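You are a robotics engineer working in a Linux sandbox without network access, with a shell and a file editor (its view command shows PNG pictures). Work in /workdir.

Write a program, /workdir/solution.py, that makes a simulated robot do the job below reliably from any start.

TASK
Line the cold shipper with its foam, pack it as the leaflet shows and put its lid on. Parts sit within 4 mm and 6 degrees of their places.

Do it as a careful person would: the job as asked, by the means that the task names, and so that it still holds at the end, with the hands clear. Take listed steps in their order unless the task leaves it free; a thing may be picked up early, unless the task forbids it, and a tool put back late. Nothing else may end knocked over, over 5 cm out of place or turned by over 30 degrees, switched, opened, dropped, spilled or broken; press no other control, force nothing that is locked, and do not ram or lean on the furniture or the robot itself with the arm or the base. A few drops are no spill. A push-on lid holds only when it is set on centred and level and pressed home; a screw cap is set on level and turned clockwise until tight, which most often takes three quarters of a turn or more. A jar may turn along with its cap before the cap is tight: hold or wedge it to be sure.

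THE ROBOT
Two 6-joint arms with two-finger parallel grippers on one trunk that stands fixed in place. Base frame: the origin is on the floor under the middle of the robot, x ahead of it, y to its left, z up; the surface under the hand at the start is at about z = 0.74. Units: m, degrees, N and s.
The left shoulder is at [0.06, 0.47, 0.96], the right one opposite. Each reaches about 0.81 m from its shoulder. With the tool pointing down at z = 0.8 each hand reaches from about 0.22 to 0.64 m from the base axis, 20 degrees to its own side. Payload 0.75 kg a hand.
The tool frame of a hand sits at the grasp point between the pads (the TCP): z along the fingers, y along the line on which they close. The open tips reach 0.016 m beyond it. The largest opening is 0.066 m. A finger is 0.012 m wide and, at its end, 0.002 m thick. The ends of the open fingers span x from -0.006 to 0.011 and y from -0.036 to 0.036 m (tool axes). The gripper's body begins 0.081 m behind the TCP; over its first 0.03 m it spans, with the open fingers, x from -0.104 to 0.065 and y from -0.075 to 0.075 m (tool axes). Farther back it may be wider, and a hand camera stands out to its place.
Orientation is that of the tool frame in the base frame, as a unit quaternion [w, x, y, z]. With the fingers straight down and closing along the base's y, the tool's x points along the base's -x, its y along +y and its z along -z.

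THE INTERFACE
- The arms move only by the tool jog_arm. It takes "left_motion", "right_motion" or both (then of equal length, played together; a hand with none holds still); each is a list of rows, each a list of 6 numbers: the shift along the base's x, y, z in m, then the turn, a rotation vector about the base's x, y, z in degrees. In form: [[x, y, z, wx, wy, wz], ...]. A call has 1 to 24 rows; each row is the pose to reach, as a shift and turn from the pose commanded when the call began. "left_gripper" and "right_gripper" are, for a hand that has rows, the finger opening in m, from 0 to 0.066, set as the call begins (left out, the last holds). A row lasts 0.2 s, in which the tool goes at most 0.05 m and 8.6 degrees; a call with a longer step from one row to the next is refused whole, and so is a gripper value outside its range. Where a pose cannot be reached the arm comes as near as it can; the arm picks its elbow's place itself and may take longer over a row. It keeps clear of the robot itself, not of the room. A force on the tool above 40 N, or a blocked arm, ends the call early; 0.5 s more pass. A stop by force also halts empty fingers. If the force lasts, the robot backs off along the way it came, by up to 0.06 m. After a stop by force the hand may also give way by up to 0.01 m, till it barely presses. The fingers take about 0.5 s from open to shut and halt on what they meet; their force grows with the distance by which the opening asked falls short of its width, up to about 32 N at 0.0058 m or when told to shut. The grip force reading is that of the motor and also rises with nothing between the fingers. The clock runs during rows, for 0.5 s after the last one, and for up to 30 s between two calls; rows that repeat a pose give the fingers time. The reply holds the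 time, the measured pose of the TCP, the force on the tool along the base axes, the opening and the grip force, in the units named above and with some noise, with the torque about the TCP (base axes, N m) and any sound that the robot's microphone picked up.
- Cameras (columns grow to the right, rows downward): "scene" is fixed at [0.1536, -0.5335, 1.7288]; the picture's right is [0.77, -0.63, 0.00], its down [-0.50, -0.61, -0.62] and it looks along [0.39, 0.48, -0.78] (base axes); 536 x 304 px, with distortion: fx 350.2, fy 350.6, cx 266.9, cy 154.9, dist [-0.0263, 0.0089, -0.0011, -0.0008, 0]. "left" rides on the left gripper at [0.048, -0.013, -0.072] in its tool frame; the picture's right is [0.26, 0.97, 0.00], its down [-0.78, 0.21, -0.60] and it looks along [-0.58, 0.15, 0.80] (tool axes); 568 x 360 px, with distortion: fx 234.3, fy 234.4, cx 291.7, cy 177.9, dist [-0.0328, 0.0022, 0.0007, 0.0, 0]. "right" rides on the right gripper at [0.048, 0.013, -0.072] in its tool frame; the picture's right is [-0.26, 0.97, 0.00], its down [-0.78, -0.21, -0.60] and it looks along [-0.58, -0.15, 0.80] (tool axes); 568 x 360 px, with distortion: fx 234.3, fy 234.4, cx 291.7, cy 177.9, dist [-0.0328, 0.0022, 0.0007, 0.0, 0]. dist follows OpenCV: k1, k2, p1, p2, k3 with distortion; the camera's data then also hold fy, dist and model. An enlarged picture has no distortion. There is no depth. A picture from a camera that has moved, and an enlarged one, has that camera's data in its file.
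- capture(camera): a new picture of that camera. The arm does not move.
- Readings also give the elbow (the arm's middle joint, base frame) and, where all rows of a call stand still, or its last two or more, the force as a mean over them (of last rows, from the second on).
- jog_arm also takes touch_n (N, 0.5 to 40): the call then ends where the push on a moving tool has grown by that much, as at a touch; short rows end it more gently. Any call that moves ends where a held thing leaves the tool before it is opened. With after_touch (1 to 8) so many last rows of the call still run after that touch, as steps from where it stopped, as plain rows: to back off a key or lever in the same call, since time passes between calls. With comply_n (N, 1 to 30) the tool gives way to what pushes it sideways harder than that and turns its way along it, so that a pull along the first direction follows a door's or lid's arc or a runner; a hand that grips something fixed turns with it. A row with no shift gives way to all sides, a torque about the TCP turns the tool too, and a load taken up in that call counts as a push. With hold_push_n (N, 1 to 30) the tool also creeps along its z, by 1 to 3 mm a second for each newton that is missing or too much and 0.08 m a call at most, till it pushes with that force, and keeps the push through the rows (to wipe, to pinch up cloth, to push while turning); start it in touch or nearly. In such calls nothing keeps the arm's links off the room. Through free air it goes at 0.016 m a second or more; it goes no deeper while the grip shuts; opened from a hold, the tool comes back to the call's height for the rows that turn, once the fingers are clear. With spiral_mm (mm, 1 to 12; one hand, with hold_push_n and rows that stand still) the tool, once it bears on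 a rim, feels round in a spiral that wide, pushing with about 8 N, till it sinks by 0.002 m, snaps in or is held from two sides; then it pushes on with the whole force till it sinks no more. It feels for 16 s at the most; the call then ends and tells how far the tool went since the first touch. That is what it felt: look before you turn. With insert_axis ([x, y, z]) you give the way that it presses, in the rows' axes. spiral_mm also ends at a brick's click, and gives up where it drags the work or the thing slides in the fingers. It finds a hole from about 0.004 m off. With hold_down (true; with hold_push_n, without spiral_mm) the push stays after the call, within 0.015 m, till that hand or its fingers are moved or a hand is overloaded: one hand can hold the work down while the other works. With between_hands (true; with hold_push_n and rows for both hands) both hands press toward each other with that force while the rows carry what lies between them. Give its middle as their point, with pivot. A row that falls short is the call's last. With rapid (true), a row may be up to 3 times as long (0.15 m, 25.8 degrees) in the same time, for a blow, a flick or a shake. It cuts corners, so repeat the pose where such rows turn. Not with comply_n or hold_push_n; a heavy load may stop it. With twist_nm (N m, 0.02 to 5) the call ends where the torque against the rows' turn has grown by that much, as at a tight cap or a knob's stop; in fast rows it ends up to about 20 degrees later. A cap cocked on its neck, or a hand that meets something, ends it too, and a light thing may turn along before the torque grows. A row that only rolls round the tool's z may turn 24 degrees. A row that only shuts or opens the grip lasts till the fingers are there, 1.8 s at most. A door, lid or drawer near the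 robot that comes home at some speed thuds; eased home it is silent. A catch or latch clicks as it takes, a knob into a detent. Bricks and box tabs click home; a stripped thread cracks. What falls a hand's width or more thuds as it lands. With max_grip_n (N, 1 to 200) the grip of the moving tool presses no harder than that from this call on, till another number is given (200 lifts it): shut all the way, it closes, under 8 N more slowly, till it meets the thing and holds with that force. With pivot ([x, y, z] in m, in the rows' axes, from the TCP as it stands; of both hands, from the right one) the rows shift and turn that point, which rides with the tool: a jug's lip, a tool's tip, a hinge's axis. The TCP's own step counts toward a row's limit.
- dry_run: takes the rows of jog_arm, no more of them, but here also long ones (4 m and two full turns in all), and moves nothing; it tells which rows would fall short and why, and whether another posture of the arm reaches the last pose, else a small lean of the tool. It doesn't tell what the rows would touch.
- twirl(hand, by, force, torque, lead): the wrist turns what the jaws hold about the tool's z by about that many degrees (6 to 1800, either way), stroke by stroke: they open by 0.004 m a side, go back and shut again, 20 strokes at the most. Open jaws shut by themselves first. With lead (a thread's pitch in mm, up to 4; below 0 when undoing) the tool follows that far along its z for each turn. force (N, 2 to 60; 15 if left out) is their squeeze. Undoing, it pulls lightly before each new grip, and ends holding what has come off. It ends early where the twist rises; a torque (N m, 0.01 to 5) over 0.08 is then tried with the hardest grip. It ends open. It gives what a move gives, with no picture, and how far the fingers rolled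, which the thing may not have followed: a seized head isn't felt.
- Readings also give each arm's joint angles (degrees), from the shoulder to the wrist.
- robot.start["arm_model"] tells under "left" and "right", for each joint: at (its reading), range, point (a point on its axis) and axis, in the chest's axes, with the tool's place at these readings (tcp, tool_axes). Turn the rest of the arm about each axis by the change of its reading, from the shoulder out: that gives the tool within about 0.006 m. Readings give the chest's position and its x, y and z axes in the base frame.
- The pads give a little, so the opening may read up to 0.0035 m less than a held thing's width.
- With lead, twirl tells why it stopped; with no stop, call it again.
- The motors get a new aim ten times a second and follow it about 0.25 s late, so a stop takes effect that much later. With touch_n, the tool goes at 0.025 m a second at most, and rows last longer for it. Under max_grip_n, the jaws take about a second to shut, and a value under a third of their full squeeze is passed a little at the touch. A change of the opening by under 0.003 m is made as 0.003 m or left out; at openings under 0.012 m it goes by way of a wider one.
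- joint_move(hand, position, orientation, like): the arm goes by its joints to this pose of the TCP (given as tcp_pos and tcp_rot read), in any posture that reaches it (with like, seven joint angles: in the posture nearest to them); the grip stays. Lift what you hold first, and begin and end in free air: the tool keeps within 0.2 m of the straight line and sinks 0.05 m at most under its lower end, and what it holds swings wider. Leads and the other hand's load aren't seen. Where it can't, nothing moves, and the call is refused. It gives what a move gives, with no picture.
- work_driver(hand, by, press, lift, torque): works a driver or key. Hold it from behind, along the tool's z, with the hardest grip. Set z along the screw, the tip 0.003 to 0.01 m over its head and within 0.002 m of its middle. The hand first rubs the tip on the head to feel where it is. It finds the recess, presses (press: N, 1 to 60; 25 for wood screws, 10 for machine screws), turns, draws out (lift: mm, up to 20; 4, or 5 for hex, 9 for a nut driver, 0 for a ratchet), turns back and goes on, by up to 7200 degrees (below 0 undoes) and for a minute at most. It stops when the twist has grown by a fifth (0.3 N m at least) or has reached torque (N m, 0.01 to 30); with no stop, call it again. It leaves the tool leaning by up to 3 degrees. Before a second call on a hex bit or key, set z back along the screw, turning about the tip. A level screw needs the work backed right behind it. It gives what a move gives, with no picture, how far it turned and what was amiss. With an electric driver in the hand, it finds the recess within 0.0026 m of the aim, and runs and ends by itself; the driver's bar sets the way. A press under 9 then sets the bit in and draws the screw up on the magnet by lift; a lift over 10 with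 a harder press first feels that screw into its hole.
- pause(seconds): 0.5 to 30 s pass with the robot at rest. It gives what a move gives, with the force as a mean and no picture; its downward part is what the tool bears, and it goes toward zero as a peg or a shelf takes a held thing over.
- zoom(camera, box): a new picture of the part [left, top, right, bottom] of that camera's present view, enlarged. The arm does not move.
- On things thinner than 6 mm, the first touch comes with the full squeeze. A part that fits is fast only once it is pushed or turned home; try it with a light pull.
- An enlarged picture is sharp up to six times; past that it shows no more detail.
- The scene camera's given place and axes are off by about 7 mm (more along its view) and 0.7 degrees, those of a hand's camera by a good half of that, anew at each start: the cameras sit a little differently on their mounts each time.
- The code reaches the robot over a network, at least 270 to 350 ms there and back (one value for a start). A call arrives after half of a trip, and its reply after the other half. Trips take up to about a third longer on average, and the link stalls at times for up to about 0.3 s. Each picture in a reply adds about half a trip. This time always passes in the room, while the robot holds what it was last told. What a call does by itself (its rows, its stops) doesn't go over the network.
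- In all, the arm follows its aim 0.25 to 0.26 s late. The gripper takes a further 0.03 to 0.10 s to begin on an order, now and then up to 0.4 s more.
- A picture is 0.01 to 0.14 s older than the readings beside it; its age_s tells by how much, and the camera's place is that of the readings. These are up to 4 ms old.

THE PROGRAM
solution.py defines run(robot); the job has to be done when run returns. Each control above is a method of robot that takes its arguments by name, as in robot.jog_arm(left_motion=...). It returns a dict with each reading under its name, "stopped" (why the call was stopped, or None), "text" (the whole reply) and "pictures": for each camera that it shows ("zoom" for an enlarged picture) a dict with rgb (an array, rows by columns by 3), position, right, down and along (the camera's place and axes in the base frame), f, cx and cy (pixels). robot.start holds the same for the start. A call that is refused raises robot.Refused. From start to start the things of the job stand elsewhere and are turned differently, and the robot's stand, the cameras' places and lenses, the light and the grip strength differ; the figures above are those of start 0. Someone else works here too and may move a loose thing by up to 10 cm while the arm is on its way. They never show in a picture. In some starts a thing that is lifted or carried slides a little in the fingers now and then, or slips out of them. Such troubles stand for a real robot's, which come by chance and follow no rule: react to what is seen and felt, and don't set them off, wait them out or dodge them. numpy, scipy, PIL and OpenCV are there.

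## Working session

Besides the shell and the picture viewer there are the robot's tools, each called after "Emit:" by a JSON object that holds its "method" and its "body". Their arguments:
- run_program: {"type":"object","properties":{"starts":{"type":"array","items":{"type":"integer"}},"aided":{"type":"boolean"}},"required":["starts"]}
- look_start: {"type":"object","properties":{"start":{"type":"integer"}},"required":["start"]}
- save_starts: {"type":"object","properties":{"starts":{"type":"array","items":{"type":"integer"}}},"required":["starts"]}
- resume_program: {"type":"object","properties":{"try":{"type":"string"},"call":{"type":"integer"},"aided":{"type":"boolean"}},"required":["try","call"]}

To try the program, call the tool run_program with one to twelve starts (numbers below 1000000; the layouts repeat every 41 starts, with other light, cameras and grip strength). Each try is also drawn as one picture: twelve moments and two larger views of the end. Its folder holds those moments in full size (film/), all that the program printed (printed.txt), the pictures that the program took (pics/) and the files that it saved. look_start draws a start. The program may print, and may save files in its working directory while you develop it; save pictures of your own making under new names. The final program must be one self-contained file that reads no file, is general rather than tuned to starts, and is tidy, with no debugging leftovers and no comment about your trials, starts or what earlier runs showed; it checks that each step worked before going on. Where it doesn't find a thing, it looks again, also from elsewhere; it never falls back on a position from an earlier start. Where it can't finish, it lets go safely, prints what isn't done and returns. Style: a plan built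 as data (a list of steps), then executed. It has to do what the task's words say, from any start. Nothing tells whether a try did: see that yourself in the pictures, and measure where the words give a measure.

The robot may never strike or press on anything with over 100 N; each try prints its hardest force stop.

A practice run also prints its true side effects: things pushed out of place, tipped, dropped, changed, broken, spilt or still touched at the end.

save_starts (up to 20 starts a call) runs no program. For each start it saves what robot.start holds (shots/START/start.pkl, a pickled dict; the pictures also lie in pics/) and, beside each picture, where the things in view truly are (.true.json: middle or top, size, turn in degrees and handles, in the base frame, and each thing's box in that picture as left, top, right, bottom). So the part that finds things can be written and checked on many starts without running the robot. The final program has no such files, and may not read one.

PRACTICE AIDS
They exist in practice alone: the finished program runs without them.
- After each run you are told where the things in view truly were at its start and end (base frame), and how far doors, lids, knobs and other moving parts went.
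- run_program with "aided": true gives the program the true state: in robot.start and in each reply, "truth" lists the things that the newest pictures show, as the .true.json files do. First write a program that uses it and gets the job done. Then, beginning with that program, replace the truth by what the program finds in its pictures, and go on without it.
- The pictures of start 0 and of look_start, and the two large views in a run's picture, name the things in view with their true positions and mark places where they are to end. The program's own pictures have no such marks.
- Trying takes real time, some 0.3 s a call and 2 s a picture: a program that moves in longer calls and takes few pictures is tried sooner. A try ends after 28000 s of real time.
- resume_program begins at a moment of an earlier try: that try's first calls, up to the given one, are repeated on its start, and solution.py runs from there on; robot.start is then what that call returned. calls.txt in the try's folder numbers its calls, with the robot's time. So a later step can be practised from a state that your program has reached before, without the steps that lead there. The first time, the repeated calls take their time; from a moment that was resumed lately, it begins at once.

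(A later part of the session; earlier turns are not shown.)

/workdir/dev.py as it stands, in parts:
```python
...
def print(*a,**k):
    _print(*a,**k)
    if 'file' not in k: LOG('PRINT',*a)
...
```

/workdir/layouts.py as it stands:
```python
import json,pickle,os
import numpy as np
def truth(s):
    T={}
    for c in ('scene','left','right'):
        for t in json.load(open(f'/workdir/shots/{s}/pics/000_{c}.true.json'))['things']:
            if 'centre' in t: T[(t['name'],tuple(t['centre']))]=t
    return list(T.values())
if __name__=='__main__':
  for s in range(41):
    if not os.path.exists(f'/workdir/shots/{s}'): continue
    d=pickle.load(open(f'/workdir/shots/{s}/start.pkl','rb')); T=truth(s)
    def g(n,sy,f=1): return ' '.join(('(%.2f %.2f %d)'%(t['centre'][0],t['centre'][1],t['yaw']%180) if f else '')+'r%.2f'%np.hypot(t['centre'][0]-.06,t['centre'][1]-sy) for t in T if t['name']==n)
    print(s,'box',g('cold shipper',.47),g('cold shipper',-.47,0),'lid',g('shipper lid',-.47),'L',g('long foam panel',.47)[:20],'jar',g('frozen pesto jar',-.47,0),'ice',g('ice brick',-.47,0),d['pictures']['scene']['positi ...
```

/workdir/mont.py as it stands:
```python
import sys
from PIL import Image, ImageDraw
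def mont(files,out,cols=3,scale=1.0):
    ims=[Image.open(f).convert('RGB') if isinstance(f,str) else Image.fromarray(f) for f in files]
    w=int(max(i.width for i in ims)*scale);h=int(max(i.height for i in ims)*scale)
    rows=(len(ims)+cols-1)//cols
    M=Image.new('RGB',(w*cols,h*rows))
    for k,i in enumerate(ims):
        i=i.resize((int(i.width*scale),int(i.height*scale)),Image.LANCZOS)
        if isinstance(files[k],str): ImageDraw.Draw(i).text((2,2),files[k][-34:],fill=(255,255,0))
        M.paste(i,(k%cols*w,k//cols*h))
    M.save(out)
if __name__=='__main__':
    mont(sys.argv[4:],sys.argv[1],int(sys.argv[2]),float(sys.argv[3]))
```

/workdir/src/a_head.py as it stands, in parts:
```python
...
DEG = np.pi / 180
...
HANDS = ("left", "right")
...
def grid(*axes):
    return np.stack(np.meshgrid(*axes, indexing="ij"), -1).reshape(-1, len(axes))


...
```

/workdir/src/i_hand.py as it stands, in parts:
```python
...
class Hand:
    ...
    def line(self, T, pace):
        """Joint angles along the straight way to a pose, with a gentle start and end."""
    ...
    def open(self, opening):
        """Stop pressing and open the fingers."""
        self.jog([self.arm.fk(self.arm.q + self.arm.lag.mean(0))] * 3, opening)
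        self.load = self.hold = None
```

```bash
cd /workdir && cat src/h_search.py src/i_hand.py src/j_world.py
```

```text
# ---------------------------------------------------------------- searching by colour

def sketch(thing, eye, among=None, count=28):
    """Points on a thing and just beside it, their materials, and weights of opposite signs."""
    to = thing.middle() - eye
    steps = np.linspace(-1.1, 1.1, count) * thing.radius()
    rays = to + grid(steps, steps) @ np.linalg.svd(to[None])[2][1:]
    depth, material, _, owner = thing.belief.cast(eye, rays, among)
    inside = np.isin(owner, [member.number for member in thing.family()])
    away, nearest = ndimage.distance_transform_edt(~inside.reshape(count, count), None, True, True)
    nearest = np.ravel_multi_index(nearest, (count, count), "clip").ravel()
    beside = (owner == 0) & (away.ravel() < 2.1)
    points, material = eye + depth[nearest, None] * rays, material[nearest]
    share = inside / np.sqrt(np.bincount(material, inside)[material] + 1)
    weight = share / max(share.sum(), 1e-9) - 0.7 * beside / max(beside.sum(), 20)
    used = inside | beside
    return points[used], material[used], weight[used]


def likeness(thing, picture):
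    """How well the colours of a picture bear out a thing where it is believed to be."""
    points, material, weight = sketch(thing, picture.camera.world()[:3, 3])
    pixels = picture.project(points)
    weight = weight * picture.contains(pixels)
    return picture.chances(pixels, material) @ weight / max(weight[weight > 0].sum(), 1e-9)


def likely_poses(thing, picture, region, rest, count=12):
    """The bench poses in a region at which a picture best shows the colours of a thing."""
    eye = picture.camera.world()[:3, 3]
    cell = 0.3 * (eye[2] - TABLE)
    steps = np.arange(-cell / 2, cell / 2, thing.radius() / 11)
    shifts = grid(steps, steps, [0])
    period = 2 * np.pi / len(thing.kind.turns) if rest[2, 2] > 0.9 else 2 * np.pi
    thing.local = rest
    height = TABLE + thing.middle()[2]
    materials = list({solid.material for member in thing.family() for solid in member.solids})
    found = [np.zeros((0, 4))]
    for x, y in grid(*(np.arange(low, high, cell) + cell / 2 for low, high in region)):
        anchors = picture.project(np.r_[[(0, 0, 0)], shifts] + (x, y, height))
        around = anchors[1:, None, None] + grid([-3, 0, 3], [-3, 0, 3])[:, None]
        seen = picture.contains(anchors[1:]) & (picture.chances(around, materials).max((1, 2)) > 0.6)
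        for yaw in np.arange(0, period - DEG, 15 * DEG) if seen.any() else ():
            thing.local = flat(x, y, yaw) @ rest
            points, material, weight = sketch(thing, eye, thing.family())
            pixels = picture.project(points) + (anchors[1:][seen] - anchors[0])[:, None]
            chances = np.where(picture.contains(pixels), picture.chances(pixels, material), 0.3)
            found.append(np.c_[chances @ weight, shifts[seen] + (x, y, yaw)])
    found, poses = np.concatenate(found), []
    while len(poses) < count and len(found := found[found[:, 0] > 0.25]):
        _, x, y, yaw = found[found[:, 0].argmax()]
        poses.append(flat(x, y, yaw) @ rest)
        found = found[(np.hypot(*(found[:, 1:3] - (x, y)).T) > 0.3 * thing.radius())
                      | (np.abs(wrap(found[:, 3] - yaw, period)) > 20 * DEG)]
    return poses


class Bench:
    """Where the bench top is, and where other things than those of the job stand on it."""

    CELL = 0.008
    AXES = np.arange(0.1, 1.0, CELL), np.arange(-0.72, 0.72, CELL)

    def __init__(self):
        self.cells = grid(*self.AXES, [TABLE])
        self.bare, self.covered = np.zeros([2] + [len(axis) for axis in self.AXES])

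    def add(self, picture, all_known):
        eye, pixels = picture.camera.world()[:3, 3], picture.project(self.cells)
        seen = np.flatnonzero(picture.contains(pixels))
        seen = seen[picture.camera.belief.cast(eye, self.cells[seen] - eye)[3] == 0]
        bare, dark = (picture.chances(pixels[seen], material) for material in (BENCH, ROBOT))
        self.bare.flat[seen] = np.maximum(self.bare.flat[seen], bare)
        self.covered.flat[seen] += all_known * (1 - bare - dark)

    def index(self, points):
        return (points[..., :2] - self.cells[0, :2]) / self.CELL

    def hull(self, points):
        corners = cv2.convexHull(np.rint(16 * self.index(points)[:, ::-1]).astype(np.int32))
        return cv2.fillConvexPoly(np.zeros(self.bare.shape, np.uint8), corners, 1, shift=4) > 0

    def distance(self, mask, points):
        """How far points lie outside the cells of a mask; below zero inside it."""
        signed = ndimage.distance_transform_edt(~mask) - ndimage.distance_transform_edt(mask)
        signed = self.CELL * (signed - np.sign(signed) / 2)
        return ndimage.map_coordinates(signed, np.moveaxis(self.index(points), -1, 0), order=1,
                                       mode="nearest")

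    def margins(self, points, things):
        """How far points are from the bench's edge, from the things, and from anything else."""
        bare = ndimage.binary_opening(self.bare > 0.6, iterations=2)
        labels, _ = ndimage.label(bare)
        bare &= np.bincount(labels.ravel())[labels] > 100
        taken = np.any([self.hull(thing.points()) for thing in things], 0)
        top = self.hull(self.cells[(bare | taken).ravel()])
        clutter = top & (self.covered > 0.6) & (self.bare < 0.2)
        clutter = ndimage.binary_opening(clutter, iterations=2)
        clutter[0] = True
        return [self.distance(mask, points) for mask in (~top, taken, clutter)]


# ---------------------------------------------------------------- moving a hand

def camera_pose(data):
    axes = Rotation.from_matrix(np.c_[data["right"], data["down"], data["along"]])
    return pose(data["position"], axes.as_matrix())


def hand_points(opening):
    """Points on the fingers, and points on the gripper's body, in the tool frame."""
    def on_edges(solids):
        ends = np.concatenate([solid.body.ends for solid in solids])
        return np.unique(np.linspace(ends[:, 0], ends[:, 1], 4).reshape(-1, 3).round(5), axis=0)
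    fingers = [on_edges(finger(side)) + (0, side * opening / 2, 0) for side in (-1, 1)]
    return np.concatenate(fingers), on_edges(GRIPPER)


class Hand:
    """Moves one hand through true poses."""

    FAST, SLOW, CREEP = 0.022, 0.008, 0.004  # metres a row
    OUTLINE = np.concatenate(hand_points(OPEN))

    def __init__(self, robot, belief, name):
        self.robot, self.name, self.other = robot, name, None
        self.arm = Arm(name, robot.start)
        self.tool = Tool(belief, self.arm)
        self.fingers = [Frame(belief, "finger", np.eye(4), spread(0, 0), self.tool, finger(side))
                        for side in (-1, 1)]
        mount = inv(self.arm.home) @ camera_pose(robot.start["pictures"][name])
        self.camera = Frame(belief, name, mount, spread(3, 0.4), self.tool)
        self.load = self.hold = None
        self.take_in(robot.start)

    def take_in(self, reply):
        self.reply = reply
        self.arm.read(reply)
        self.tool.follow()
        for side, frame in zip((-1, 1), self.fingers):
            frame.put(pose((0, side * self.arm.width / 2, 0)), spread(0.15, 0.05), self.tool)

    def call(self, control, **arguments):
        try:
            reply = control(**arguments)
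        except self.robot.Refused as refusal:
            raise Trouble(f"a move of the {self.name} hand was refused: {refusal}") from None
        self.take_in(reply)
        self.other.take_in(reply)
        return reply

    def anchor(self):
        """Command the present pose outright, so that relative moves have a known origin."""
        T = self.arm.fk(self.arm.q + self.arm.lag.mean(0))
        *xyz, w = Rotation.from_matrix(T[:3, :3]).as_quat().tolist()
        self.arm.command = T
        self.call(self.robot.joint_move, hand=self.name, position=T[:3, 3].tolist(),
                  orientation=[w, *xyz], like=self.reply[self.name + "_joint angles"])

    def jog(self, commands, opening=None, **options):
        """Send commanded poses, in steps and calls of a size that the robot takes."""
        poses = [self.arm.command]
        for T in commands:
            last, step = poses[-1], between(poses[-1], T)
            count = 1 + int(max(np.linalg.norm(step[:3]) / 0.048, np.linalg.norm(step[3:]) / 0.14))
            poses += [moved(last, step * (k + 1) / count) for k in range(count)]
        if opening is not None:
            options[self.name + "_gripper"] = float(np.clip(opening, 0, OPEN))
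        for part in np.array_split(poses[1:], (len(poses) + 22) // 24):
            rows = [between(self.arm.command, T) / np.repeat([1, DEG], 3) for T in part]
            options[self.name + "_motion"] = np.array(rows).tolist()
            reply = self.call(self.robot.jog_arm, **options)
            self.arm.command = part[-1]
            if reply["stopped"] or np.linalg.norm((part[-1] - self.arm.reading)[:3, 3]) > 0.075:
                self.anchor()
                raise Trouble(f"the {self.name} hand was stopped: {reply['stopped']}")

    def shoulder(self):
        return self.tool.parent.world()[:3, 3]

    def within_reach(self, T):
        """The pose, leant towards the shoulder by as little as the arm's length asks for."""
        to = self.shoulder() - T[:3, 3]
        far = np.linalg.norm(to)
        most = np.arccos(np.clip((WRIST ** 2 + far ** 2 - REACH ** 2) / (2 * WRIST * far), -1, 1))
        lean = max(np.arccos(-T[:3, 2] @ to / far) - most, 0)
        return moved(T, np.r_[0, 0, 0, lean * unit(np.cross(to, T[:3, 2]))])

    def joints(self, T, near=None):
        q = self.tool.solve(self.within_reach(T), near)
        if q is None:
            raise Trouble(f"the {self.name} hand cannot reach {T[:3, 3].round(3)}")
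        return q

    def line(self, T, pace):
        """Joint angles along the straight way to a pose, with a gentle start and end."""
        here, first, last = self.tool.world(), self.arm.q, self.joints(T)
        change = self.tool.at(last) @ inv(here)
        way = last - first
        rough = np.sign(self.arm.axes[0, 2]) * (way[0] - way[5])
        turn = rough + wrap(yaw_of(change) - rough)
        tilt = rotvec(rot((0, 0, -turn)) @ change[:3, :3])
        shift = T[:3, 3] - here[:3, 3]
        size = max(np.linalg.norm(shift), 0.25 * max(np.abs(way).max(), abs(turn)))
        shares = np.linspace(0, 1, 3 + int(size / pace))[1:]
        return [self.joints(pose(here[:3, 3] + t * shift,
                                 rot((0, 0, t * turn)) @ rot(t * tilt) @ here[:3, :3]),
                            first + t * way)
                for t in shares ** 2 * (3 - 2 * shares)]

    def glide(self, T, pace=SLOW, opening=None, free=True):
        """Go straight to a pose; return the step that is still missing."""
        before = self.arm.q
        commands = self.arm.lead(self.line(T, pace), before)
        self.jog([self.arm.fk(q) for q in commands], opening)
        if free:
            self.arm.learn(commands[-1], before)
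        return between(self.tool.world(), self.within_reach(T))

    def settle(self, T, tolerance=1.0 * MM):
        """Go to a pose through free air and correct what friction leaves over."""
        for _ in range(4):
            miss = self.glide(T)
            if np.linalg.norm(miss * [1, 1, 0.5, 0.1, 0.1, 0.1]) < tolerance:
                break

    def outline(self):
        """Points of the hand and its load, in the tool frame."""
        if self.load is None:
            return self.OUTLINE
        return np.r_[self.OUTLINE, apply(inv(self.tool.world()), self.load.points())]

    def above(self, T, floor):
        """The pose, raised till the hand and its load are above some height."""
        for _ in range(3):
            T = raised(T, max(0, floor - apply(self.within_reach(T), self.outline())[:, 2].min()))
        return T

    def travel(self, T, floor, opening=None):
        """Go up, across at no less than some height, and down to a pose."""
        here = self.tool.world()
        start, end = self.above(here, floor), self.above(T, floor)
        if start[2, 3] > here[2, 3] + 5 * MM:
            self.glide(start, self.FAST)
        self.glide(end, self.FAST, opening)
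        if end[2, 3] > T[2, 3] + 5 * MM:
            self.glide(T, self.FAST)

    def pinch(self):
        """The pose of the place between the fingertips, in the frame of the load."""
        return inv(self.load.local) @ pose(PINCH)

    def close(self, thing, hold, force):
        """Grip a thing; the fingers centre it and turn its faces flat against themselves."""
        local = inv(self.tool.world()) @ thing.world()
        self.jog([self.arm.command] * 2, 0, max_grip_n=force)
        soft = thing.kind.soft_axis is not None or len(thing.family()) > 1
        least = 0.3 * hold.grip.width if soft else hold.grip.width - 5 * MM
        if not max(least, 0.8 * MM) < self.arm.width < hold.grip.width + 3 * MM:
            raise Trouble(f"the fingers did not close on the {thing.name}")
        face, up = (local @ hold.tool)[:3, 1], local[:3, 2]
        turn = np.cross(face, (0, 1, 0)) if hold.grip.flat else np.cross(up, unit(up * (1, 0, 1)))
        point = apply(local @ hold.tool, PINCH)
        local = pose(point * (1, 0, 1), rot(turn)) @ pose(-point) @ local
        self.load, self.hold, thing.local = thing, hold, local
        squashed = thing.kind.soft_axis is not None
        thing.put(local, spread((1, 0.4, 1.2), (1, 1.5, 1), 0.08 * squashed), self.tool, self.pinch())
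        thing.squash = squashed * min(self.arm.width / hold.grip.width - 1, 0)

    def open(self, opening):
        """Stop pressing and open the fingers."""
        self.jog([self.arm.fk(self.arm.q + self.arm.lag.mean(0))] * 3, opening)
        self.load = self.hold = None


# ---------------------------------------------------------------- looking at the bench

WORK_AREA = (0.22, 0.86), (-0.56, 0.58)
NUDGE = on_bench(1.5, 0.7)
SHOVE = on_bench(12, 6)
DRIFT = spread(0.3, 0.015)


class World:
    """The hands, the cameras and the things, and the looking that keeps track of them."""

    def __init__(self, robot):
        self.robot, self.belief, self.bench = robot, Belief(), Bench()
        self.hands = left, right = [Hand(robot, self.belief, name) for name in HANDS]
        left.other, right.other = right, left
        self.scene = Frame(self.belief, "scene", camera_pose(robot.start["pictures"]["scene"]),
                           spread((6, 6, 10), 0.6))
        self.lenses = {camera: Picture(robot.start["pictures"][camera.name], camera)
                       for camera in (self.scene, left.camera, right.camera)}
        kinds = SHIPPER, RACK, PAD, LID, BRICK, BRICK, JAR, JAR, LONG, LONG, SHORT, SHORT
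        self.things = [Thing(self.belief, kind.name, kind) for kind in kinds]
        self.shipper, self.rack = self.things[:2]
        for thing, (x, y) in zip(self.things[-4:], RACK_SLOTS.values()):
            thing.put(pose((x * MM, y * MM, 0)), spread((0.6, 0.6, 0.2), (0.5, 0.1, 0.4)), self.rack)

    def standing(self, without=None):
        """The things that are known to stand on the bench."""
        return [thing for thing in self.things
                if thing.solids and thing.parent is None and thing is not without]

    def capture(self, camera):
        picture = Picture(self.robot.capture(camera=camera.name)["pictures"][camera.name], camera)
        self.scene.blur(DRIFT)
        for hand in self.hands:
            if hand.camera is camera and hand.load is None:
                fit = Fit(self.belief, hand.fingers, [picture])
                if fit.good():
                    fit.accept()
        return picture

    def zoom(self, camera, *things, margin=0.03):
        """An enlarged picture of some things, in a list that is empty if they are out of view."""
        lens, points = self.lenses[camera], np.concatenate([thing.points() for thing in things])
        pixels = lens.project(points)
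        room = margin * lens.f[0] / np.linalg.norm(points.mean(0) - camera.world()[:3, 3])
        low, high = np.clip([pixels.min(0) - room, pixels.max(0) + room], 0, lens.size).astype(int)
        if np.min(high - low) < 16:
            return []
        reply = self.robot.zoom(camera=camera.name, box=[*low.tolist(), *high.tolist()])
        return [Picture(reply["pictures"]["zoom"], camera)]

    def track(self, thing, pictures, *doubts, about=np.eye(4), quality=0.55):
        """Fit a thing to pictures, with each added doubt in turn till it fits well."""
        cov, best = self.belief.cov, None
        for doubt in doubts or [spread(0, 0)]:
            self.belief.cov = cov.copy()
            thing.blur(doubt * (thing is not self.rack), about)
            fit = Fit(self.belief, thing.family(), pictures)
            if fit.good(quality) and (best is None or fit.quality > best[0].quality + 0.08):
                best = fit, self.belief.cov
            if fit.good(0.8):
                break
        self.belief.cov = best[1] if best else cov
        if best:
            best[0].accept()
        return best is not None

    def overlaps(self, thing):
        """Whether the middle of a thing lies where another one stands."""
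        for other in self.standing(thing):
            hull = cv2.convexHull(other.points()[:, :2].astype(np.float32))
            if cv2.pointPolygonTest(hull, thing.middle()[:2].tolist(), True) > -5 * MM:
                return True
        return False

    def search(self, thing, picture, region=WORK_AREA, rest=np.eye(4)):
        """Look for a thing all over a picture; its edges have to confirm what its colours hint."""
        doubt = spread((30, 30, 0.1), (0.03, 0.03, 10))
        thing.put(thing.local, doubt)
        thing.show()
        poses, spots = likely_poses(thing, picture, region, rest), 0
        while poses and spots < 4:
            near = [np.linalg.norm(T[:3, 3] - poses[0][:3, 3]) < 0.035 for T in poses]
            tries, poses = ([T for T, n in zip(poses, near) if n == side] for side in (True, False))
            thing.local = tries[0]
            if self.overlaps(thing) or likeness(thing, picture) < 0.2:
                continue
            spots += 1
            pictures, fits = self.zoom(picture.camera, thing, margin=0.04), []
            for T in tries[:3]:
                thing.local = T
                fit = Fit(self.belief, thing.family(), pictures, within=0.008)
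                self.belief.trial = fit.trial
                if fit.good(0.62) and likeness(thing, picture) > 0.35 and not self.overlaps(thing):
                    fits.append((fit.quality, len(fits), T, fit))
                self.belief.trial = np.zeros(len(fit.trial))
                if fits and fit.quality > 0.9:
                    break
            if fits:
                _, _, thing.local, fit = max(fits)
                fit.accept()
                return True
        thing.show(False)
        return False

    def floor(self, hand, T):
        """The height that a hand and its load have to keep on their way to a pose."""
        way = np.linspace(hand.tool.world()[:2, 3], T[:2, 3], 20)
        low = apply(T, hand.outline()) - T[:3, 3]
        sweep = np.linalg.norm(low[low[:, 2] < 0.11, :2], axis=1).max()
        tops = [TABLE + (0.04 if all(thing.solids for thing in self.things) else 0.12)]
        for thing in self.standing(hand.load):
            if np.linalg.norm(way - thing.middle()[:2], axis=1).min() < thing.radius() + sweep:
                tops.append(thing.points()[:, 2].max())
        return max(tops) + 0.022

    def travel(self, hand, T, opening=None):
        """Take a hand to a pose over the things, with the other hand out of its way."""
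        self.make_room(hand, T[:3, 3])
        hand.travel(T, self.floor(hand, T), opening)

    def make_room(self, hand, point):
        side = np.sign(hand.arm.shoulder[1])
        away = hand.other.tool.world()[:2, 3] - point[:2]
        if np.linalg.norm(away) < 0.28 or side * away[1] > -0.2:
            self.watch(hand.other, point)

    def watch(self, hand, point, distance=0.32, lean=15 * DEG):
        """Hold a hand back from a point, on its own side, with its camera facing that way."""
        shoulder = hand.arm.shoulder[:2]
        back = unit(unit(shoulder - point[:2]) + (0, 0.6 * np.sign(shoulder[1])))
        post = point[:2] + distance * back - shoulder
        post = shoulder + unit(post) * np.clip(np.linalg.norm(post), 0.32, 0.56)
        x, y = point[:2] - post
        T = tool_pose((*post, 1.0), np.arctan2(y, x), lean)
        if np.linalg.norm(between(hand.tool.world(), T) * np.repeat([1, 0.1], 3)) > 0.03:
            hand.travel(T, self.floor(hand, T), OPEN)

    def views(self):
        """Pictures of the whole bench: by the scene camera, then by the hands from all over."""
        for hand in self.hands:
            side = np.sign(hand.arm.shoulder[1])
            hand.travel(tool_pose((0.24, side * 0.7, 1.02), side * 50 * DEG), TABLE + 0.2)
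        yield self.capture(self.scene)
        for x, y, heading in (0.3, 0.2, -15), (0.28, 0.38, 0), (0.45, 0.36, -70), (0.45, 0.16, 40):
            for hand in self.hands:
                side = np.sign(hand.arm.shoulder[1])
                hand.travel(tool_pose((x, side * y, 1.05), side * heading * DEG), TABLE + 0.2)
                yield self.capture(hand.camera)

    def survey(self):
        """Find every thing whose place is unknown, and map the bench."""
        for count, picture in enumerate(self.views()):
            for thing in self.standing():
                self.track(thing, [picture], quality=0.7)
            absent = set()
            for thing in self.things:
                wanted = not thing.solids and thing.parent is None and thing.kind not in absent
                if wanted and not self.search(thing, picture):
                    absent.add(thing.kind)
            missing = sorted({thing.name for thing in self.things if not thing.solids})
            self.bench.add(picture, not missing)
            if not missing and count >= 2:
                return
        raise Trouble("not found: " + ", ".join(missing))

    def in_view(self, camera, thing):
        """The share of a thing that a camera should see."""
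        eye, lens = camera.world()[:3, 3], self.lenses[camera]
        (points, _, seen), (_, _, whole) = (sketch(thing, eye, among) for among in (None, thing.family()))
        return np.sum(lens.contains(lens.project(points[seen > 0]))) / max(np.sum(whole > 0), 1)

    def pictures(self, hand, thing, *more):
        """What a hand's own camera shows, and what the other cameras see of some things."""
        cameras = [camera for camera in (self.scene, hand.other.camera)
                   if self.in_view(camera, thing) > 0.4]
        if not cameras:
            self.watch(hand.other, thing.middle())
        return [self.capture(hand.camera)] + [picture for camera in cameras or [hand.other.camera]
                                              for picture in self.zoom(camera, thing, *more)]

    def locate(self, thing, pictures):
        """Update a standing thing from pictures, and search around if it is not in its place."""
        if self.track(thing, pictures, NUDGE, SHOVE, quality=0.72):
            return
        region = [(middle - 0.14, middle + 0.14) for middle in thing.middle()[:2]]
        for camera in [self.scene] + [hand.camera for hand in self.hands]:
            if self.search(thing, self.capture(camera), region):
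                self.track(thing, pictures, NUDGE)
                return
        raise Trouble(f"the {thing.name} is not where it was")
```

```bash
cd /workdir && cat src/k_choice.py src/l_job.py; cat build.py; cat dev.py; cat t_fric.py
```

```text
# ---------------------------------------------------------------- choosing holds and spots

# `tool` is the hand's pose in the frame of the thing that it holds.
Hold = namedtuple("Hold", "hand grip tool cost")
LEANS = np.array([0, 10, 20, 30, 40, 50, 62]) * DEG
NEVER = 100.0
RELAY_COST = 3.0
SLIDE_COST = 2.5
ROOM_TO_TAKE = 26 * MM
ROOM_TO_LEAVE = 8 * MM


def holds_of(thing, hands):
    """All ways to hold a thing, by itself or by what sits in it."""
    return [Hold(hand, grip, inv(thing.world()) @ member.world()
                 @ tool_pose(grip.point, heading, lean) @ pose(-PINCH),
                 grip.cost + (lean / (30 * DEG)) ** 2)
            for member, hand in product(thing.family(), hands) for grip in member.kind.grips
            for heading, lean in product(grip.headings, LEANS)]


def twins(kind):
    """The turns that leave a thing looking the same."""
    return np.array([flat(0, 0, turn, 0) for turn in kind.turns])


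def excess(value, free, scale):
    return (np.maximum(value - free, 0) / scale) ** 2


def strain(holds, poses, lift, slack=0.0):
    """How awkward each hold (first axis) is for its arm, a little above each of some poses."""
    costs, shoulders = [], {hand: hand.shoulder() for hand in {hold.hand for hold in holds}}
    for hold in holds:
        T = poses @ hold.tool
        arm = T[..., :3, 3] - WRIST * T[..., :3, 2] - shoulders[hold.hand] + (0, 0, lift)
        length = np.linalg.norm(arm, axis=-1)
        roll = wrap(np.arctan2(-T[..., 0, 1], T[..., 1, 1]) - np.arctan2(arm[..., 1], arm[..., 0]))
        bend = np.arccos(np.sum(arm * T[..., :3, 2], -1) / length)
        costs.append(excess(length, 0.53, 0.05) + excess(-length, -0.28, 0.04)
                     + excess(np.abs(roll), 50 * DEG, 55 * DEG)
                     + excess(-bend, -45 * DEG, 15 * DEG) + excess(bend, 115 * DEG, 8 * DEG)
                     + NEVER * ((length > REACH - 2 * MM + slack) | (np.abs(roll) > 150 * DEG)))
    return np.array(costs)


def crowding(holds, poses, obstacles, room):
    """How near each hold (first axis) brings the hand to obstacles, given as (kind, pose)."""
    fingers, body = hand_points(0)
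    margin = np.repeat([0, 4 * MM], [len(fingers), len(body)])
    apart = np.sign(fingers) * (0, 0.5, 0)
    own = np.array([apply(hold.tool, np.r_[fingers + apart * min(hold.grip.width + room, OPEN), body])
                    for hold in holds])
    points = np.stack([apply(T, own) for T in poses], 1)
    gap = np.ones(points.shape[:-1])
    for kind, T in obstacles:
        local = apply(inv(T), points)
        for solid in kind.solids:
            near = np.all(np.abs(local - solid.centre) < np.ptp(solid.points, axis=0) / 2 + 0.01, -1)
            gap[near] = np.minimum(gap[near], solid.gap(local[near]))
    gap = np.min(gap - margin, -1)
    return excess(-gap, -9 * MM, 4 * MM) + NEVER * (gap < -1 * MM)


class Chooser:
    """Weighs holds, and spots on the bench, by how easy they make the steps that are left."""

    def __init__(self, world):
        self.world = world

    def obstacles(self, without):
        return [(thing.kind, thing.world()) for thing in self.world.things
                if thing.solids and thing not in without]

    def taking(self, thing):
        """Holds on a thing where it is, each turned to its best side, and their costs."""
        holds = holds_of(thing, self.world.hands)
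        turns = np.eye(4)[None] if thing is self.world.shipper else twins(thing.kind)
        poses, slack = thing.world() @ turns, 0.055 if thing.parent is self.world.rack else 0
        cost = (strain(holds, poses, 0.015, slack) + [[hold.cost] for hold in holds]
                + crowding(holds, poses, self.obstacles([thing]), ROOM_TO_TAKE))
        turned = zip(holds, turns[cost.argmin(1)])
        return [hold._replace(tool=turn @ hold.tool) for hold, turn in turned], cost.min(1)

    @staticmethod
    def placing(step, holds, shippers, slack=0.0):
        """Costs by hold, pose of the shipper and twin, of putting a step's part in."""
        seats = step.seat @ twins(step.kind)
        packed = [(SHIPPER, np.eye(4))] + [(s.kind, s.seat) for s in PLAN[:PLAN.index(step)]]
        return (strain(holds, shippers[:, None] @ seats, step.gates[0, 2] + 0.01, slack)
                + crowding(holds, seats, packed, ROOM_TO_LEAVE)[:, None])

    def ways(self, step, thing, shippers):
        """Costs, by pose of the shipper, of a step done in one go and done by way of the bench."""
        holds, taking = self.taking(thing)
        placing = self.placing(step, holds, shippers).min(2)
        relay = NEVER if thing.kind in (LONG, SHORT) else RELAY_COST + taking.min()
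        return (np.min(placing + taking[:, None], 0),
                np.min(placing + [[hold.cost] for hold in holds], 0) + relay)

    def direct(self, step, thing):
        """The best hold to carry a part to its seat with."""
        holds, taking = self.taking(thing)
        placing = self.placing(step, holds, self.world.shipper.world()[None])
        return holds[np.argmin(taking + placing.min((1, 2)))]

    def seat(self, step, hold):
        """The seat of a step, turned the way that suits a hold best."""
        cost = self.placing(step, [hold], self.world.shipper.world()[None], slack=6 * MM)[0, 0]
        if cost.min() >= NEVER:
            raise Trouble("the shipper is out of reach")
        return step.seat @ twins(step.kind)[cost.argmin()]

    def margins(self, thing, poses):
        """How far a thing at some poses is from the bench's edge, the things and all else."""
        length, width, _ = thing.kind.size / 2
        foot = grid(np.linspace(-length, length, 9), np.linspace(-width, width, 6), [0], [1])
        points = np.moveaxis(poses @ foot.T, -1, -2)
        return [m.min(-1) for m in self.world.bench.margins(points, self.world.standing(thing))]

    def relay(self, step, thing):
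        """A hold and a free spot from where the part can then go in at one go."""
        spots = np.array([flat(*spot) for spot in grid(
            np.arange(0.26, 0.62, 0.015), np.arange(-0.35, 0.5, 0.015),
            np.arange(0, 2 * np.pi / len(thing.kind.turns) - DEG, 30 * DEG))])
        edge, things, clutter = self.margins(thing, spots)
        cost = (excess(-edge, -0.025, 0.02) + excess(-things, -0.06, 0.025)
                + np.minimum(excess(-clutter, -0.04, 0.01), 30))
        free = (edge > -0.15 * thing.kind.size[1]) & (things > 0.015)
        spots, cost = spots[free], cost[free]
        holds, taking = self.taking(thing)
        there = strain(holds, spots[:, None] @ twins(thing.kind), 0.015, slack=-8 * MM)
        onward = self.placing(step, holds, self.world.shipper.world()[None]).min(2)
        cost += np.min(there.min(2) + onward + [[hold.cost] for hold in holds], 0)
        cost += np.linalg.norm((spots - thing.world())[:, :2, 3], axis=1) / 0.3
        cost = there + taking[:, None, None] + cost[:, None]
        best, spot, twin = np.unravel_index(cost.argmin(), cost.shape)
        if cost.min() >= NEVER:
            raise Trouble(f"there is no way to bring the {thing.name} within reach")
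        return holds[best], spots[spot] @ twins(thing.kind)[twin]

    def slide(self, remaining):
        """A hold and a spot to slide the shipper to, or None if that does not pay."""
        shipper = self.world.shipper
        here, steps = shipper.world(), np.arange(-15, 16) * 0.015
        moves = grid(steps, steps, [0], [0], [0], np.arange(-6, 7) * 15 * DEG)
        least = np.minimum(np.ravel(self.margins(shipper, here)) - 2 * MM, (-0.02, 0.012, 0.012))
        for share in 1, 0.25, 0.5, 0.75, 1:
            spots = np.array([moved(here, share * move) for move in moves])
            margins = np.array(self.margins(shipper, spots))
            free = np.all(margins.T >= least, 1)
            moves, spots, (edge, things, clutter) = moves[free], spots[free], margins[:, free]
        ease = sum(np.minimum(*self.ways(*pair, np.r_[spots, [here]])) for pair in remaining)
        cost = (ease[:-1] + SLIDE_COST + np.linalg.norm(moves * np.repeat([10, 1.2], 3), axis=1)
                + excess(-edge, -0.01, 0.015) + excess(-np.minimum(things, clutter), -0.04, 0.015))
        holds, taking = self.taking(shipper)
        cost = strain(holds, spots, 0.015) + taking[:, None] + cost
        few = np.argsort(cost.min(0))[:12]
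        others = self.obstacles(shipper.family())
        cost = cost[:, few] + crowding(holds, spots[few], others, ROOM_TO_TAKE)
        best, spot = np.unravel_index(cost.argmin(), cost.shape)
        if cost.min() >= ease[-1] or cost.min() - ease[few[spot]] >= NEVER:
            return None
        return holds[best], spots[few[spot]]


# ---------------------------------------------------------------- the plan

class Step:
    """One part into its seat, given in the shipper's frame as x, y, z (mm) and a turn (degrees).

    `edges` are the heights over the seat at which the part's foot passes close by something;
    down to the last one it keeps `inward` millimetres away from the wall."""

    def __init__(self, title, kind, seat, edges, inward=0, press=0):
        *place, turn = seat
        self.title, self.kind, self.press = title, kind, press
        self.seat = pose(np.array(place) * MM, rot((0, 0, turn * DEG)))
        x, y = -inward * np.sign(place[:2])
        self.gates = MM * np.array([(x, y, edge) for edge in edges[:-1]] + [(0, 0, edges[-1])])


PLAN = [
    Step("lay the floor pad in", PAD, (0, 0, 3, 0), [79]),
    Step("stand the first long panel in", LONG, (0, 59.5, 14, 0), [68, 10], inward=4),
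    Step("stand the second long panel in", LONG, (0, -59.5, 14, 0), [68, 10], inward=4),
    Step("stand the first short panel in", SHORT, (105.5, 0, 14, 90), [96, 10], inward=4),
    Step("stand the second short panel in", SHORT, (-105.5, 0, 14, 90), [96, 10], inward=4),
    Step("put the first ice brick in its slot", BRICK, (80, 0, 14, 90), [96, 10], inward=3),
    Step("put the second ice brick in its slot", BRICK, (-80, 0, 14, 90), [96, 10], inward=3),
    Step("put the first jar in its pocket", JAR, (36, 0, 14, 0), [89, 10]),
    Step("put the second jar in its pocket", JAR, (-36, 0, 14, 0), [89, 10]),
    Step("put the lid on", LID, (0, 0, 82, 0), [28], press=20),
]


# ---------------------------------------------------------------- doing the steps

SETTLING = spread((0.5, 0.1, 0.5), (0.3, 0.7, 0.3))
SLIDING = spread((5, 0.5, 6), (1.5, 8, 1.5))


class Job:
    """Works through the plan, checking each step and trying again where one did not work."""

    def __init__(self, robot):
        self.world = World(robot)
        self.chooser = Chooser(self.world)
        self.done = {}

    def remaining(self):
        """The steps that are left, each with the part that it is to use."""
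        parts = [thing for thing in self.world.things if thing not in self.done.values()]
        parts.sort(key=lambda thing: 0 if thing.parent is self.world.rack else
                   np.linalg.norm(thing.middle() - self.world.shipper.middle()) - 2)
        pairs = []
        for step in PLAN[len(self.done):]:
            pairs.append((step, next(thing for thing in parts if thing.kind is step.kind)))
            parts.remove(pairs[-1][1])
        return pairs

    def grasp(self, thing, hold):
        """Close a hand on a thing, having looked at it from close by."""
        world, hand, host = self.world, hold.hand, thing.parent or thing

        def aim(height=0.0):
            return raised(thing.world() @ hold.tool, height)

        def look(pictures, tolerance):
            before = aim()
            world.locate(host, pictures)
            if np.linalg.norm(between(before, aim()) * np.repeat([1, 0.1], 3)) > tolerance:
                raise Trouble(f"the {thing.name} has been moved")

        depth = thing.points()[:, 2].max() - apply(aim(), hand.OUTLINE)[:, 2].min()
        world.travel(hand, aim(depth + 0.04), OPEN)
        look(world.pictures(hand, host), 0.025)
        hand.glide(aim(depth + 0.015), opening=hold.grip.width + ROOM_TO_TAKE)
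        hand.settle(aim(depth + 5 * MM), 2 * MM)
        if hand.glide(aim(), free=False)[2] < -6 * MM:
            raise Trouble(f"the fingers did not get down around the {thing.name}")
        look([world.capture(hand.camera)], 0.008)
        if np.linalg.norm(between(hand.tool.world(), aim())[:3]) > 2.5 * MM:
            hand.glide(aim(), free=False)
        self.origin = thing.parent, thing.local
        hand.close(thing, hold, 15 if thing is world.shipper else 200)

    def lift(self, thing, hold):
        self.grasp(thing, hold)
        hold.hand.glide(raised(hold.hand.tool.world(), 0.025))

    def check_load(self, hand, *pictures):
        """See how the load sits in the fingers; it may have slid."""
        if not self.world.track(hand.load, pictures, SETTLING, SLIDING, about=hand.pinch()):
            print(f"cannot see the {hand.load.name} in the hand")

    def release(self, hand, host=None):
        """Let go of the load where it is, in the shipper or on the bench, and rise clear of it."""
        thing = hand.load
        T = thing.world()
        hand.open(hand.hold.grip.width + (ROOM_TO_LEAVE if host else ROOM_TO_TAKE))
        if host:
            thing.put(inv(host.world()) @ T, spread(1.5, 1.5), host)
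        else:
            thing.put(flat(*T[:2, 3], yaw_of(T)), on_bench(3, 2))
        hand.glide(hand.above(hand.tool.world(), (host or thing).points()[:, 2].max() + 0.025))
        self.world.locate(host or thing, self.world.pictures(hand, host or thing))

    def slide(self, hold, spot):
        hand, shipper = hold.hand, self.world.shipper
        self.grasp(shipper, hold)
        self.world.make_room(hand, spot[:3, 3])
        hand.glide(raised(spot @ inv(shipper.local), 1 * MM), free=False)
        self.release(hand)

    def set_down(self, hand, spot):
        thing = hand.load
        self.world.travel(hand, raised(spot @ inv(thing.local), 0.02))
        self.check_load(hand, self.world.capture(hand.camera))
        hand.glide(raised(spot @ inv(thing.local), -4 * MM), hand.CREEP, free=False)
        self.release(hand)

    def insert(self, hand, step):
        """Lower the load into its seat past each edge, looking and feeling on the way."""
        world, thing, shipper = self.world, hand.load, self.world.shipper
        seat = self.chooser.seat(step, hand.hold)

        def aim(gate, height):
            return raised(shipper.world() @ pose(gate) @ seat @ inv(thing.local), height)

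        def look():
            before, pictures = shipper.middle(), world.pictures(hand, shipper, thing)
            world.locate(shipper, pictures)
            if np.linalg.norm(shipper.middle() - before) > 0.02:
                raise Trouble("the shipper has been moved")
            self.check_load(hand, *pictures)

        world.watch(hand.other, (shipper.world() @ seat)[:3, 3])
        world.travel(hand, aim(step.gates[0], 0.02))
        for gate in step.gates:
            look()
            hand.settle(aim(gate, 6 * MM))
            look()
            hand.settle(aim(gate, 4 * MM))
            if hand.glide(aim(gate, -min(0.016, gate[2])), hand.CREEP, free=False)[2] < -5 * MM:
                raise Trouble(f"the {thing.name} caught on an edge")
            if gate[2] > 0.04:
                hand.glide(aim(gate, 0.025 - gate[2]), free=False)
        hand.glide(aim((0, 0, 0), -6 * MM - 2 * MM * step.press), free=False)
        self.release(hand, shipper)

    def misfit(self, step, thing):
        """How far a part is from its seat, in metres and radians."""
        local = inv(self.world.shipper.world()) @ thing.world() @ pose(thing.kind.size * (0, 0, 0.5))
        seat = step.seat @ pose(thing.kind.size * (0, 0, 0.5))
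        turn = wrap(yaw_of(local) - yaw_of(seat), np.pi) * (thing.kind is not JAR)
        return np.linalg.norm((local - seat)[:3, 3]), np.hypot(turn, np.arccos(min(local[2, 2], 1)))

    def seated(self, step, thing):
        shift, turn = self.misfit(step, thing)
        return shift < 3.2 * MM and turn < 4.5 * DEG

    def advance(self, remaining):
        """Do the next thing that brings the first of the remaining steps nearer."""
        step, thing = remaining[0]
        for hand in self.world.hands:
            if hand.load is thing:
                return self.insert(hand, step)
        direct, relayed = np.ravel(self.chooser.ways(step, thing, self.world.shipper.world()[None]))
        if not self.slid or min(direct, relayed) >= NEVER:
            if slide := self.chooser.slide(remaining):
                self.slide(*slide)
            self.slid = True
            if slide:
                return None
        if direct < min(relayed, NEVER):
            hold = self.chooser.direct(step, thing)
            self.lift(thing, hold)
            self.insert(hold.hand, step)
        elif relayed < NEVER:
            hold, spot = self.chooser.relay(step, thing)
            self.lift(thing, hold)
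            self.set_down(hold.hand, spot)
        else:
            raise Trouble(f"no hand can bring the {thing.name} to its seat")

    def work(self):
        for hand in self.world.hands:
            hand.anchor()
        self.world.survey()
        self.slid = False
        for step in PLAN:
            remaining = self.remaining()
            thing = remaining[0][1]
            for _ in range(4):
                try:
                    self.advance(remaining)
                except Trouble as trouble:
                    print(trouble)
                    for hand in self.world.hands:
                        if hand.load is None:
                            hand.open(hand.arm.width + ROOM_TO_LEAVE)
                        hand.glide(hand.above(hand.tool.world(), TABLE + 0.13))
                if thing.parent is self.world.shipper:
                    print(step.title, self.misfit(step, thing))
                    self.done[step] = thing
                    break
            else:
                raise Trouble("gave up")


def run(robot):
    Job(robot).work()
import glob,sys
s=''.join(open(f).read() for f in sorted(glob.glob('/workdir/src/*.py')))
for extra in sys.argv[1:]: s+='\n\n'+open(f'/workdir/{extra}.py').read()
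open('/workdir/solution.py','w').write(s); print(len(s.split('\n')),'lines')
# ---- dev instrumentation
import time,pickle,os,traceback
np.set_printoptions(suppress=True,linewidth=200)
class DEV: truth={}; log=open('log.txt','w',buffering=1); n=0; calls=0; world=None; t0=time.time(); moves=[]; clock=0
def LOG(*a): print('[%d %.0f]'%(DEV.calls,DEV.clock),*a,file=DEV.log)
TN={'cold shipper':SHIPPER,'foam floor pad':PAD,'long foam panel':LONG,'short foam panel':SHORT,'ice brick':BRICK,'frozen pesto jar':JAR,'shipper lid':LID}
U6=np.repeat([MM,DEG],3)
def F(v,n=1): return '('+' '.join('%.*f'%(n,x) for x in np.ravel(v))+')'
def terr(th):
    if not isinstance(th,Thing): return ''
    c=apply(th.world(),(0,0,th.kind.size[2]/2)); ts=[t for t in DEV.truth if TN.get(t['name']) is th.kind and 'centre' in t]
    if not ts: return ''
    t=min(ts,key=lambda t:np.linalg.norm(c-t['centre']))
    return 'err%s yaw %.1f tilt %.1f/%s'%(F((c-t['centre'])/MM),wrap(yaw_of(th.world())-(t['yaw']+90*(th.kind is BRICK))*DEG,2*np.pi/len(th.kind.turns))/DEG*(th.kind is not JAR),np.arccos(min(1,th.world()[2,2]))/DEG,t.get('tilt'))
class Spy:
    def __init__(s,r): s.r=r; s.start=r.start; s.Refused=r.Refused
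    def __getattr__(s,n):
        def f(**kw):
            r=getattr(s.r,n)(**kw); DEV.calls+=1; DEV.clock=r.get('clock',DEV.clock)
            if r.get('truth') and r.get('pictures'): DEV.truth=r['truth']
            ex=[l for l in r['text'].split('\n') if l and not l.startswith(('left_','right_','chest','clock','left joints','right joints'))]
            if ex and n not in('capture','zoom') and not ex[0].startswith('The arm went'): LOG('TEXT',n,ex)
            return r
        return f
def patch(cls,name):
    def deco(f):
        old=getattr(cls,name); setattr(cls,name,lambda self,*a,**k:f(old,self,*a,**k))
    return deco
os.makedirs('v',exist_ok=True)
@patch(Picture,'__init__')
def _(old,self,data,camera):
    old(self,data,camera); self.id=DEV.n; DEV.n+=1; self.data=data; self.over=np.array(data['rgb'],np.uint8)
    cv2.imwrite('v/%03d.jpg'%self.id,self.over[...,::-1])
@patch(Fit,'__init__')
def _(old,self,belief,frames,pictures,**k):
    old(self,belief,frames,pictures,**k)
    if frames[0].name=='finger' and self.good() or not self.support: return
    belief.trial=self.trial; e=terr(frames[0]); belief.trial=np.zeros(len(self.trial))
    LOG('  fit',frames[0].name,['%s%d'%(p.camera.name[0],p.id) for p in pictures],'q%.2f w%.2f s%.0f z%.1f'%(self.quality,self.weakest,self.support,self.surprise),'' if self.good() else 'BAD','d'+F(self.trial[frames[0].slot][:6]/U6),'sq%.2f'%(frames[0].squash+self.trial[frames[0].slot][6]) if frames[0].squash else '',e)
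    if not self.good(0.7) and self.support>0 and os.path.exists('/workdir/DUMP'):
        pickle.dump((belief,frames,[(p.data,p.camera) for p in pictures],k),open('v/f%03d_%s.pkl'%(pictures[0].id,frames[0].name.replace(' ','_')),'wb'))
    j=0
    for o in self.outlines:
        m=self.match[j:j+len(o.points)]; j+=len(m); p=o.picture
        for u,mm,b in zip(p.pixels(o.plane),m,o.bold): cv2.circle(p.over,tuple(int(v) for v in u*16),12,((255,255,0) if b else (0,255,255)) if mm>0.25 else (255,0,0),-1,cv2.LINE_AA,4)
        cv2.imwrite('v/%03d.jpg'%p.id,p.over[...,::-1])
@patch(Hand,'glide')
def _(old,self,T,*a,**k):
    q0=self.arm.q; p0=self.tool.world(); m=old(self,T,*a,**k)
    LOG(' glide',self.name[0],F(T[:3,3]/MM,0),'by',F((T-p0)[:3,3]/MM,0),'miss',F(m/U6),'F',F(self.reply[self.name+'_wrist_force'],0),'w%.1f'%(self.arm.width/MM))
    DEV.moves.append((self.name,q0,self.joints(T),self.arm.ik(self.arm.command,self.arm.q),self.arm.q,k.get('free',True),self.load and self.load.name,self.reply[self.name+'_wrist_force']+self.reply[self.name+'_wrist_torque']))
    return m
@patch(World,'search')
def _(old,self,thing,picture,*a,**k):
    r=old(self,thing,picture,*a,**k); LOG('search',thing.name,picture.id,r,*(('like %.2f'%likeness(thing,picture),F(thing.world()[:2,3],3),'%.0f'%(yaw_of(thing.world())/DEG),terr(thing)) if r else ())); return r
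@patch(World,'__init__')
def _(old,self,r): DEV.world=self; old(self,r)
def rel(world,th):
    """estimated and true pose of a thing in the shipper's frame"""
    B=world.shipper.world(); L=inv(B)@th.world()@pose((0,0,th.kind.size[2]/2)); c=(B@L)[:3,3]
    b=[t for t in DEV.truth if t['name']=='cold shipper' and 'centre' in t]; ts=[t for t in DEV.truth if TN.get(t['name']) is th.kind and 'centre' in t]
    s='est'+F(L[:3,3]/MM)+' yaw %.1f tilt %.1f'%(wrap(yaw_of(L),np.pi/2)/DEG,np.arccos(min(1,L[2,2]))/DEG)
    if b and ts:
        b=b[0]; t=min(ts,key=lambda t:np.linalg.norm(c-t['centre'])); y=yaw_of(B)+wrap(b['yaw']*DEG-yaw_of(B),np.pi)
        s+=' true'+F(apply(inv(flat(*b['centre'][:2],y)),t['centre'])/MM)+' yaw %.0f tilt %s'%(wrap(t['yaw']-b['yaw'],90),t.get('tilt'))
    return s
@patch(Job,'check_load')
def _(old,self,hand,*p):
    r=old(self,hand,*p); LOG('REL',rel(self.world,hand.load)); return r
@patch(Job,'release')
def _(old,self,hand,host=None):
    th=hand.load; r=old(self,hand,host)
    if host: LOG('PLACED',th.name,rel(self.world,th))
    return r
@patch(Job,'grasp')
def _(old,self,thing,hold):
    T=thing.world()@hold.tool
    LOG('GRASP',thing.name,hold.hand.name,F(T[:3,3],3),'head %.0f lean %.0f w%.0f'%(np.arctan2(-T[0,1],T[1,1])/DEG,np.arccos(-T[2,2])/DEG,hold.grip.width/MM)); return old(self,thing,hold)
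_print=print
def print(*a,**k):
    _print(*a,**k)
    if 'file' not in k: LOG('PRINT',*a)
_run=globals().get('run')
def run(robot):
    try: _run(Spy(robot))
    except Exception: print(*[l for l in traceback.format_exc().split('\n') if l[:4]!='    ' and not l.endswith((' _','<lambda>'))][-6:])
    pickle.dump(DEV.moves,open('moves.pkl','wb'))
    print('calls',DEV.calls,'pics',DEV.n,'clock %.0f real %.0f cpu %.0f'%(DEV.clock,time.time()-DEV.t0,time.process_time()))
def _run(robot):
    w=World(robot); rng=np.random.default_rng(1); rec=[]
    for h in w.hands: h.anchor()
    for r in (0.55,0.46):
        base={}
        for h in w.hands:
            s=np.sign(h.arm.shoulder[1]); h.travel(tool_pose((0.06+r*np.cos(.5),s*(0.47-r*np.sin(.5)),0.93),-s*0.5),0.9); base[h]=h.arm.q+h.arm.lag.mean(0)
        for mode in (0,4,'j'):
            for h in w.hands: h.anchor()
            for k in range(25):
                kw={}; C={}
                for h in w.hands:
                    C[h]=base[h]+rng.uniform(-1,1,6)*np.array([.6,1.6,1.3,.7,.6,.7])*DEG; T=h.arm.fk(C[h]); d=between(h.arm.command,T)/np.repeat([1,DEG],3)
                    kw[h.name+'_motion']=[(d*t).tolist() for t in [.5,.85,1]+[1]*(mode if mode!='j' else 0)]; h.arm.command=T
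                    if mode=='j':
                        *xyz,ww=Rotation.from_matrix(T[:3,:3]).as_quat().tolist(); h.call(robot.joint_move,hand=h.name,position=T[:3,3].tolist(),orientation=[ww,*xyz],like=h.reply[h.name+'_joint angles'])
                if mode!='j': h.call(robot.jog_arm,**kw)
                q1={h:h.arm.q for h in w.hands}; rp=h.call(robot.pause,seconds=0.6)
                for h in w.hands: rec.append((h.name,r,mode,C[h],q1[h],h.arm.q,rp.get(h.name+'_mean force',rp[h.name+'_wrist_force']),rp[h.name+'_wrist_torque'],rp['clock']))
    pickle.dump((rec,{k:v for k,v in robot.start.items() if k!='pictures'}),open('fric.pkl','wb'))
```

```bash
cd /workdir && cat lib.py; cat > a_fric.py <<'E'
from lib import *
import pickle
import matplotlib; matplotlib.use('Agg'); import matplotlib.pyplot as plt
rec,start=pickle.load(open('runs/013_start3/fric.pkl','rb'))
fig,ax=plt.subplots(4,6,figsize=(18,11))
for i,(h,r) in enumerate(product(HANDS,(.55,.46))):
    for mode,c in ((0,'r'),(4,'g'),('j','b')):
        R=[x for x in rec if x[:3]==(h,r,mode)]
        C=np.array([x[3] for x in R])/DEG; q1=np.array([x[4] for x in R])/DEG; q2=np.array([x[5] for x in R])/DEG
        for j in range(6):
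            ax[i,j].plot((C[1:]-q2[:-1])[:,j],(C-q2)[1:,j],c+'.'); ax[i,j].set_title(f'{h} {r} j{j}',fontsize=8); ax[i,j].grid(True)
        print(h,r,mode,'creep',np.abs(q2-q1).max(0).round(2))
plt.tight_layout(); plt.savefig('fric.png',dpi=75)
E
python3 a_fric.py
```

```text
import os; os.environ['OPENBLAS_NUM_THREADS']='1'
import pickle,time,sys,glob
for f in sorted(glob.glob('/workdir/src/*.py')): exec(compile(open(f).read(),os.path.basename(f),'exec'))
from mont import mont
from layouts import truth
np.set_printoptions(suppress=True,linewidth=200)
KIND={'cold shipper':SHIPPER,'foam floor pad':PAD,'long foam panel':LONG,'short foam panel':SHORT,'ice brick':BRICK,'frozen pesto jar':JAR,'shipper lid':LID}Traceback (most recent call last):
  File "/workdir/a_fric.py", line 3, in <module>
    import matplotlib; matplotlib.use('Agg'); import matplotlib.pyplot as plt
    ^^^^^^^^^^^^^^^^^
ModuleNotFoundError: No module named 'matplotlib'
```

```bash
cd /workdir && cat > plot.py <<'E'
import cv2,numpy as np
def panel(series,title='',w=260,h=220,xr=None,yr=None):
    im=np.full((h,w,3),255,np.uint8)
    X=np.concatenate([s[0] for s in series]);Y=np.concatenate([s[1] for s in series])
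    x0,x1=xr or (X.min()-1e-6,X.max()+1e-6); y0,y1=yr or (Y.min()-1e-6,Y.max()+1e-6)
    P=lambda x,y:(int(8+(x-x0)/(x1-x0)*(w-16)),int(h-8-(y-y0)/(y1-y0)*(h-36)))
    cv2.line(im,P(0,y0),P(0,y1),(200,200,200));cv2.line(im,P(x0,0),P(x1,0),(200,200,200))
    for x,y,c in series:
        for a,b in zip(x,y): cv2.circle(im,P(a,b),2,c,-1)
    cv2.putText(im,title,(4,11),0,.38,(0,0,0)); cv2.putText(im,'x %.2f..%.2f y %.2f..%.2f'%(x0,x1,y0,y1),(4,23),0,.38,(0,0,0)); cv2.rectangle(im,(0,0),(w-1,h-1),(0,0,0))
    return im
def save(name,rows): cv2.imwrite(name,np.vstack([np.hstack(r) for r in rows]))
E
cat > a_fric.py <<'E'
from lib import *
import plot
rec,start=pickle.load(open('runs/013_start3/fric.pkl','rb'))
rows=[]
for i,(h,r) in enumerate(product(HANDS,(.55,.46))):
    S=[[] for j in range(6)]
    for mode,c in ((0,(0,0,255)),(4,(0,160,0)),('j',(255,0,0))):
        R=[x for x in rec if x[:3]==(h,r,mode)]
        C=np.array([x[3] for x in R])/DEG; q1=np.array([x[4] for x in R])/DEG; q2=np.array([x[5] for x in R])/DEG
        for j in range(6): S[j].append(((C[1:]-q2[:-1])[:,j],(C-q2)[1:,j],c))
        print(h,r,mode,'creep',np.abs(q2-q1).max(0).round(2))
    rows.append([plot.panel(S[j],f'{h} {r} j{j}') for j in range(6)])
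plot.save('fric.png',rows)
E
python3 a_fric.py
```

```text
left 0.55 0 creep [0.01 0.02 0.1  0.1  0.09 0.09]
left 0.55 4 creep [0. 0. 0. 0. 0. 0.]
left 0.55 j creep [0.   0.01 0.01 0.   0.01 0.  ]
left 0.46 0 creep [0.05 0.18 0.06 0.09 0.23 0.09]
left 0.46 4 creep [0.   0.   0.01 0.   0.01 0.  ]
left 0.46 j creep [0.   0.01 0.03 0.   0.07 0.  ]
right 0.55 0 creep [0.06 0.03 0.07 0.01 0.1  0.01]
right 0.55 4 creep [0.   0.   0.   0.   0.   0.01]
right 0.55 j creep [0.08 0.28 0.51 0.13 0.3  0.09]
right 0.46 0 creep [0.08 0.09 0.11 0.17 0.11 0.01]
right 0.46 4 creep [0. 0. 0. 0. 0. 0.]
right 0.46 j creep [0.09 0.28 0.08 0.11 0.22 0.01]
```

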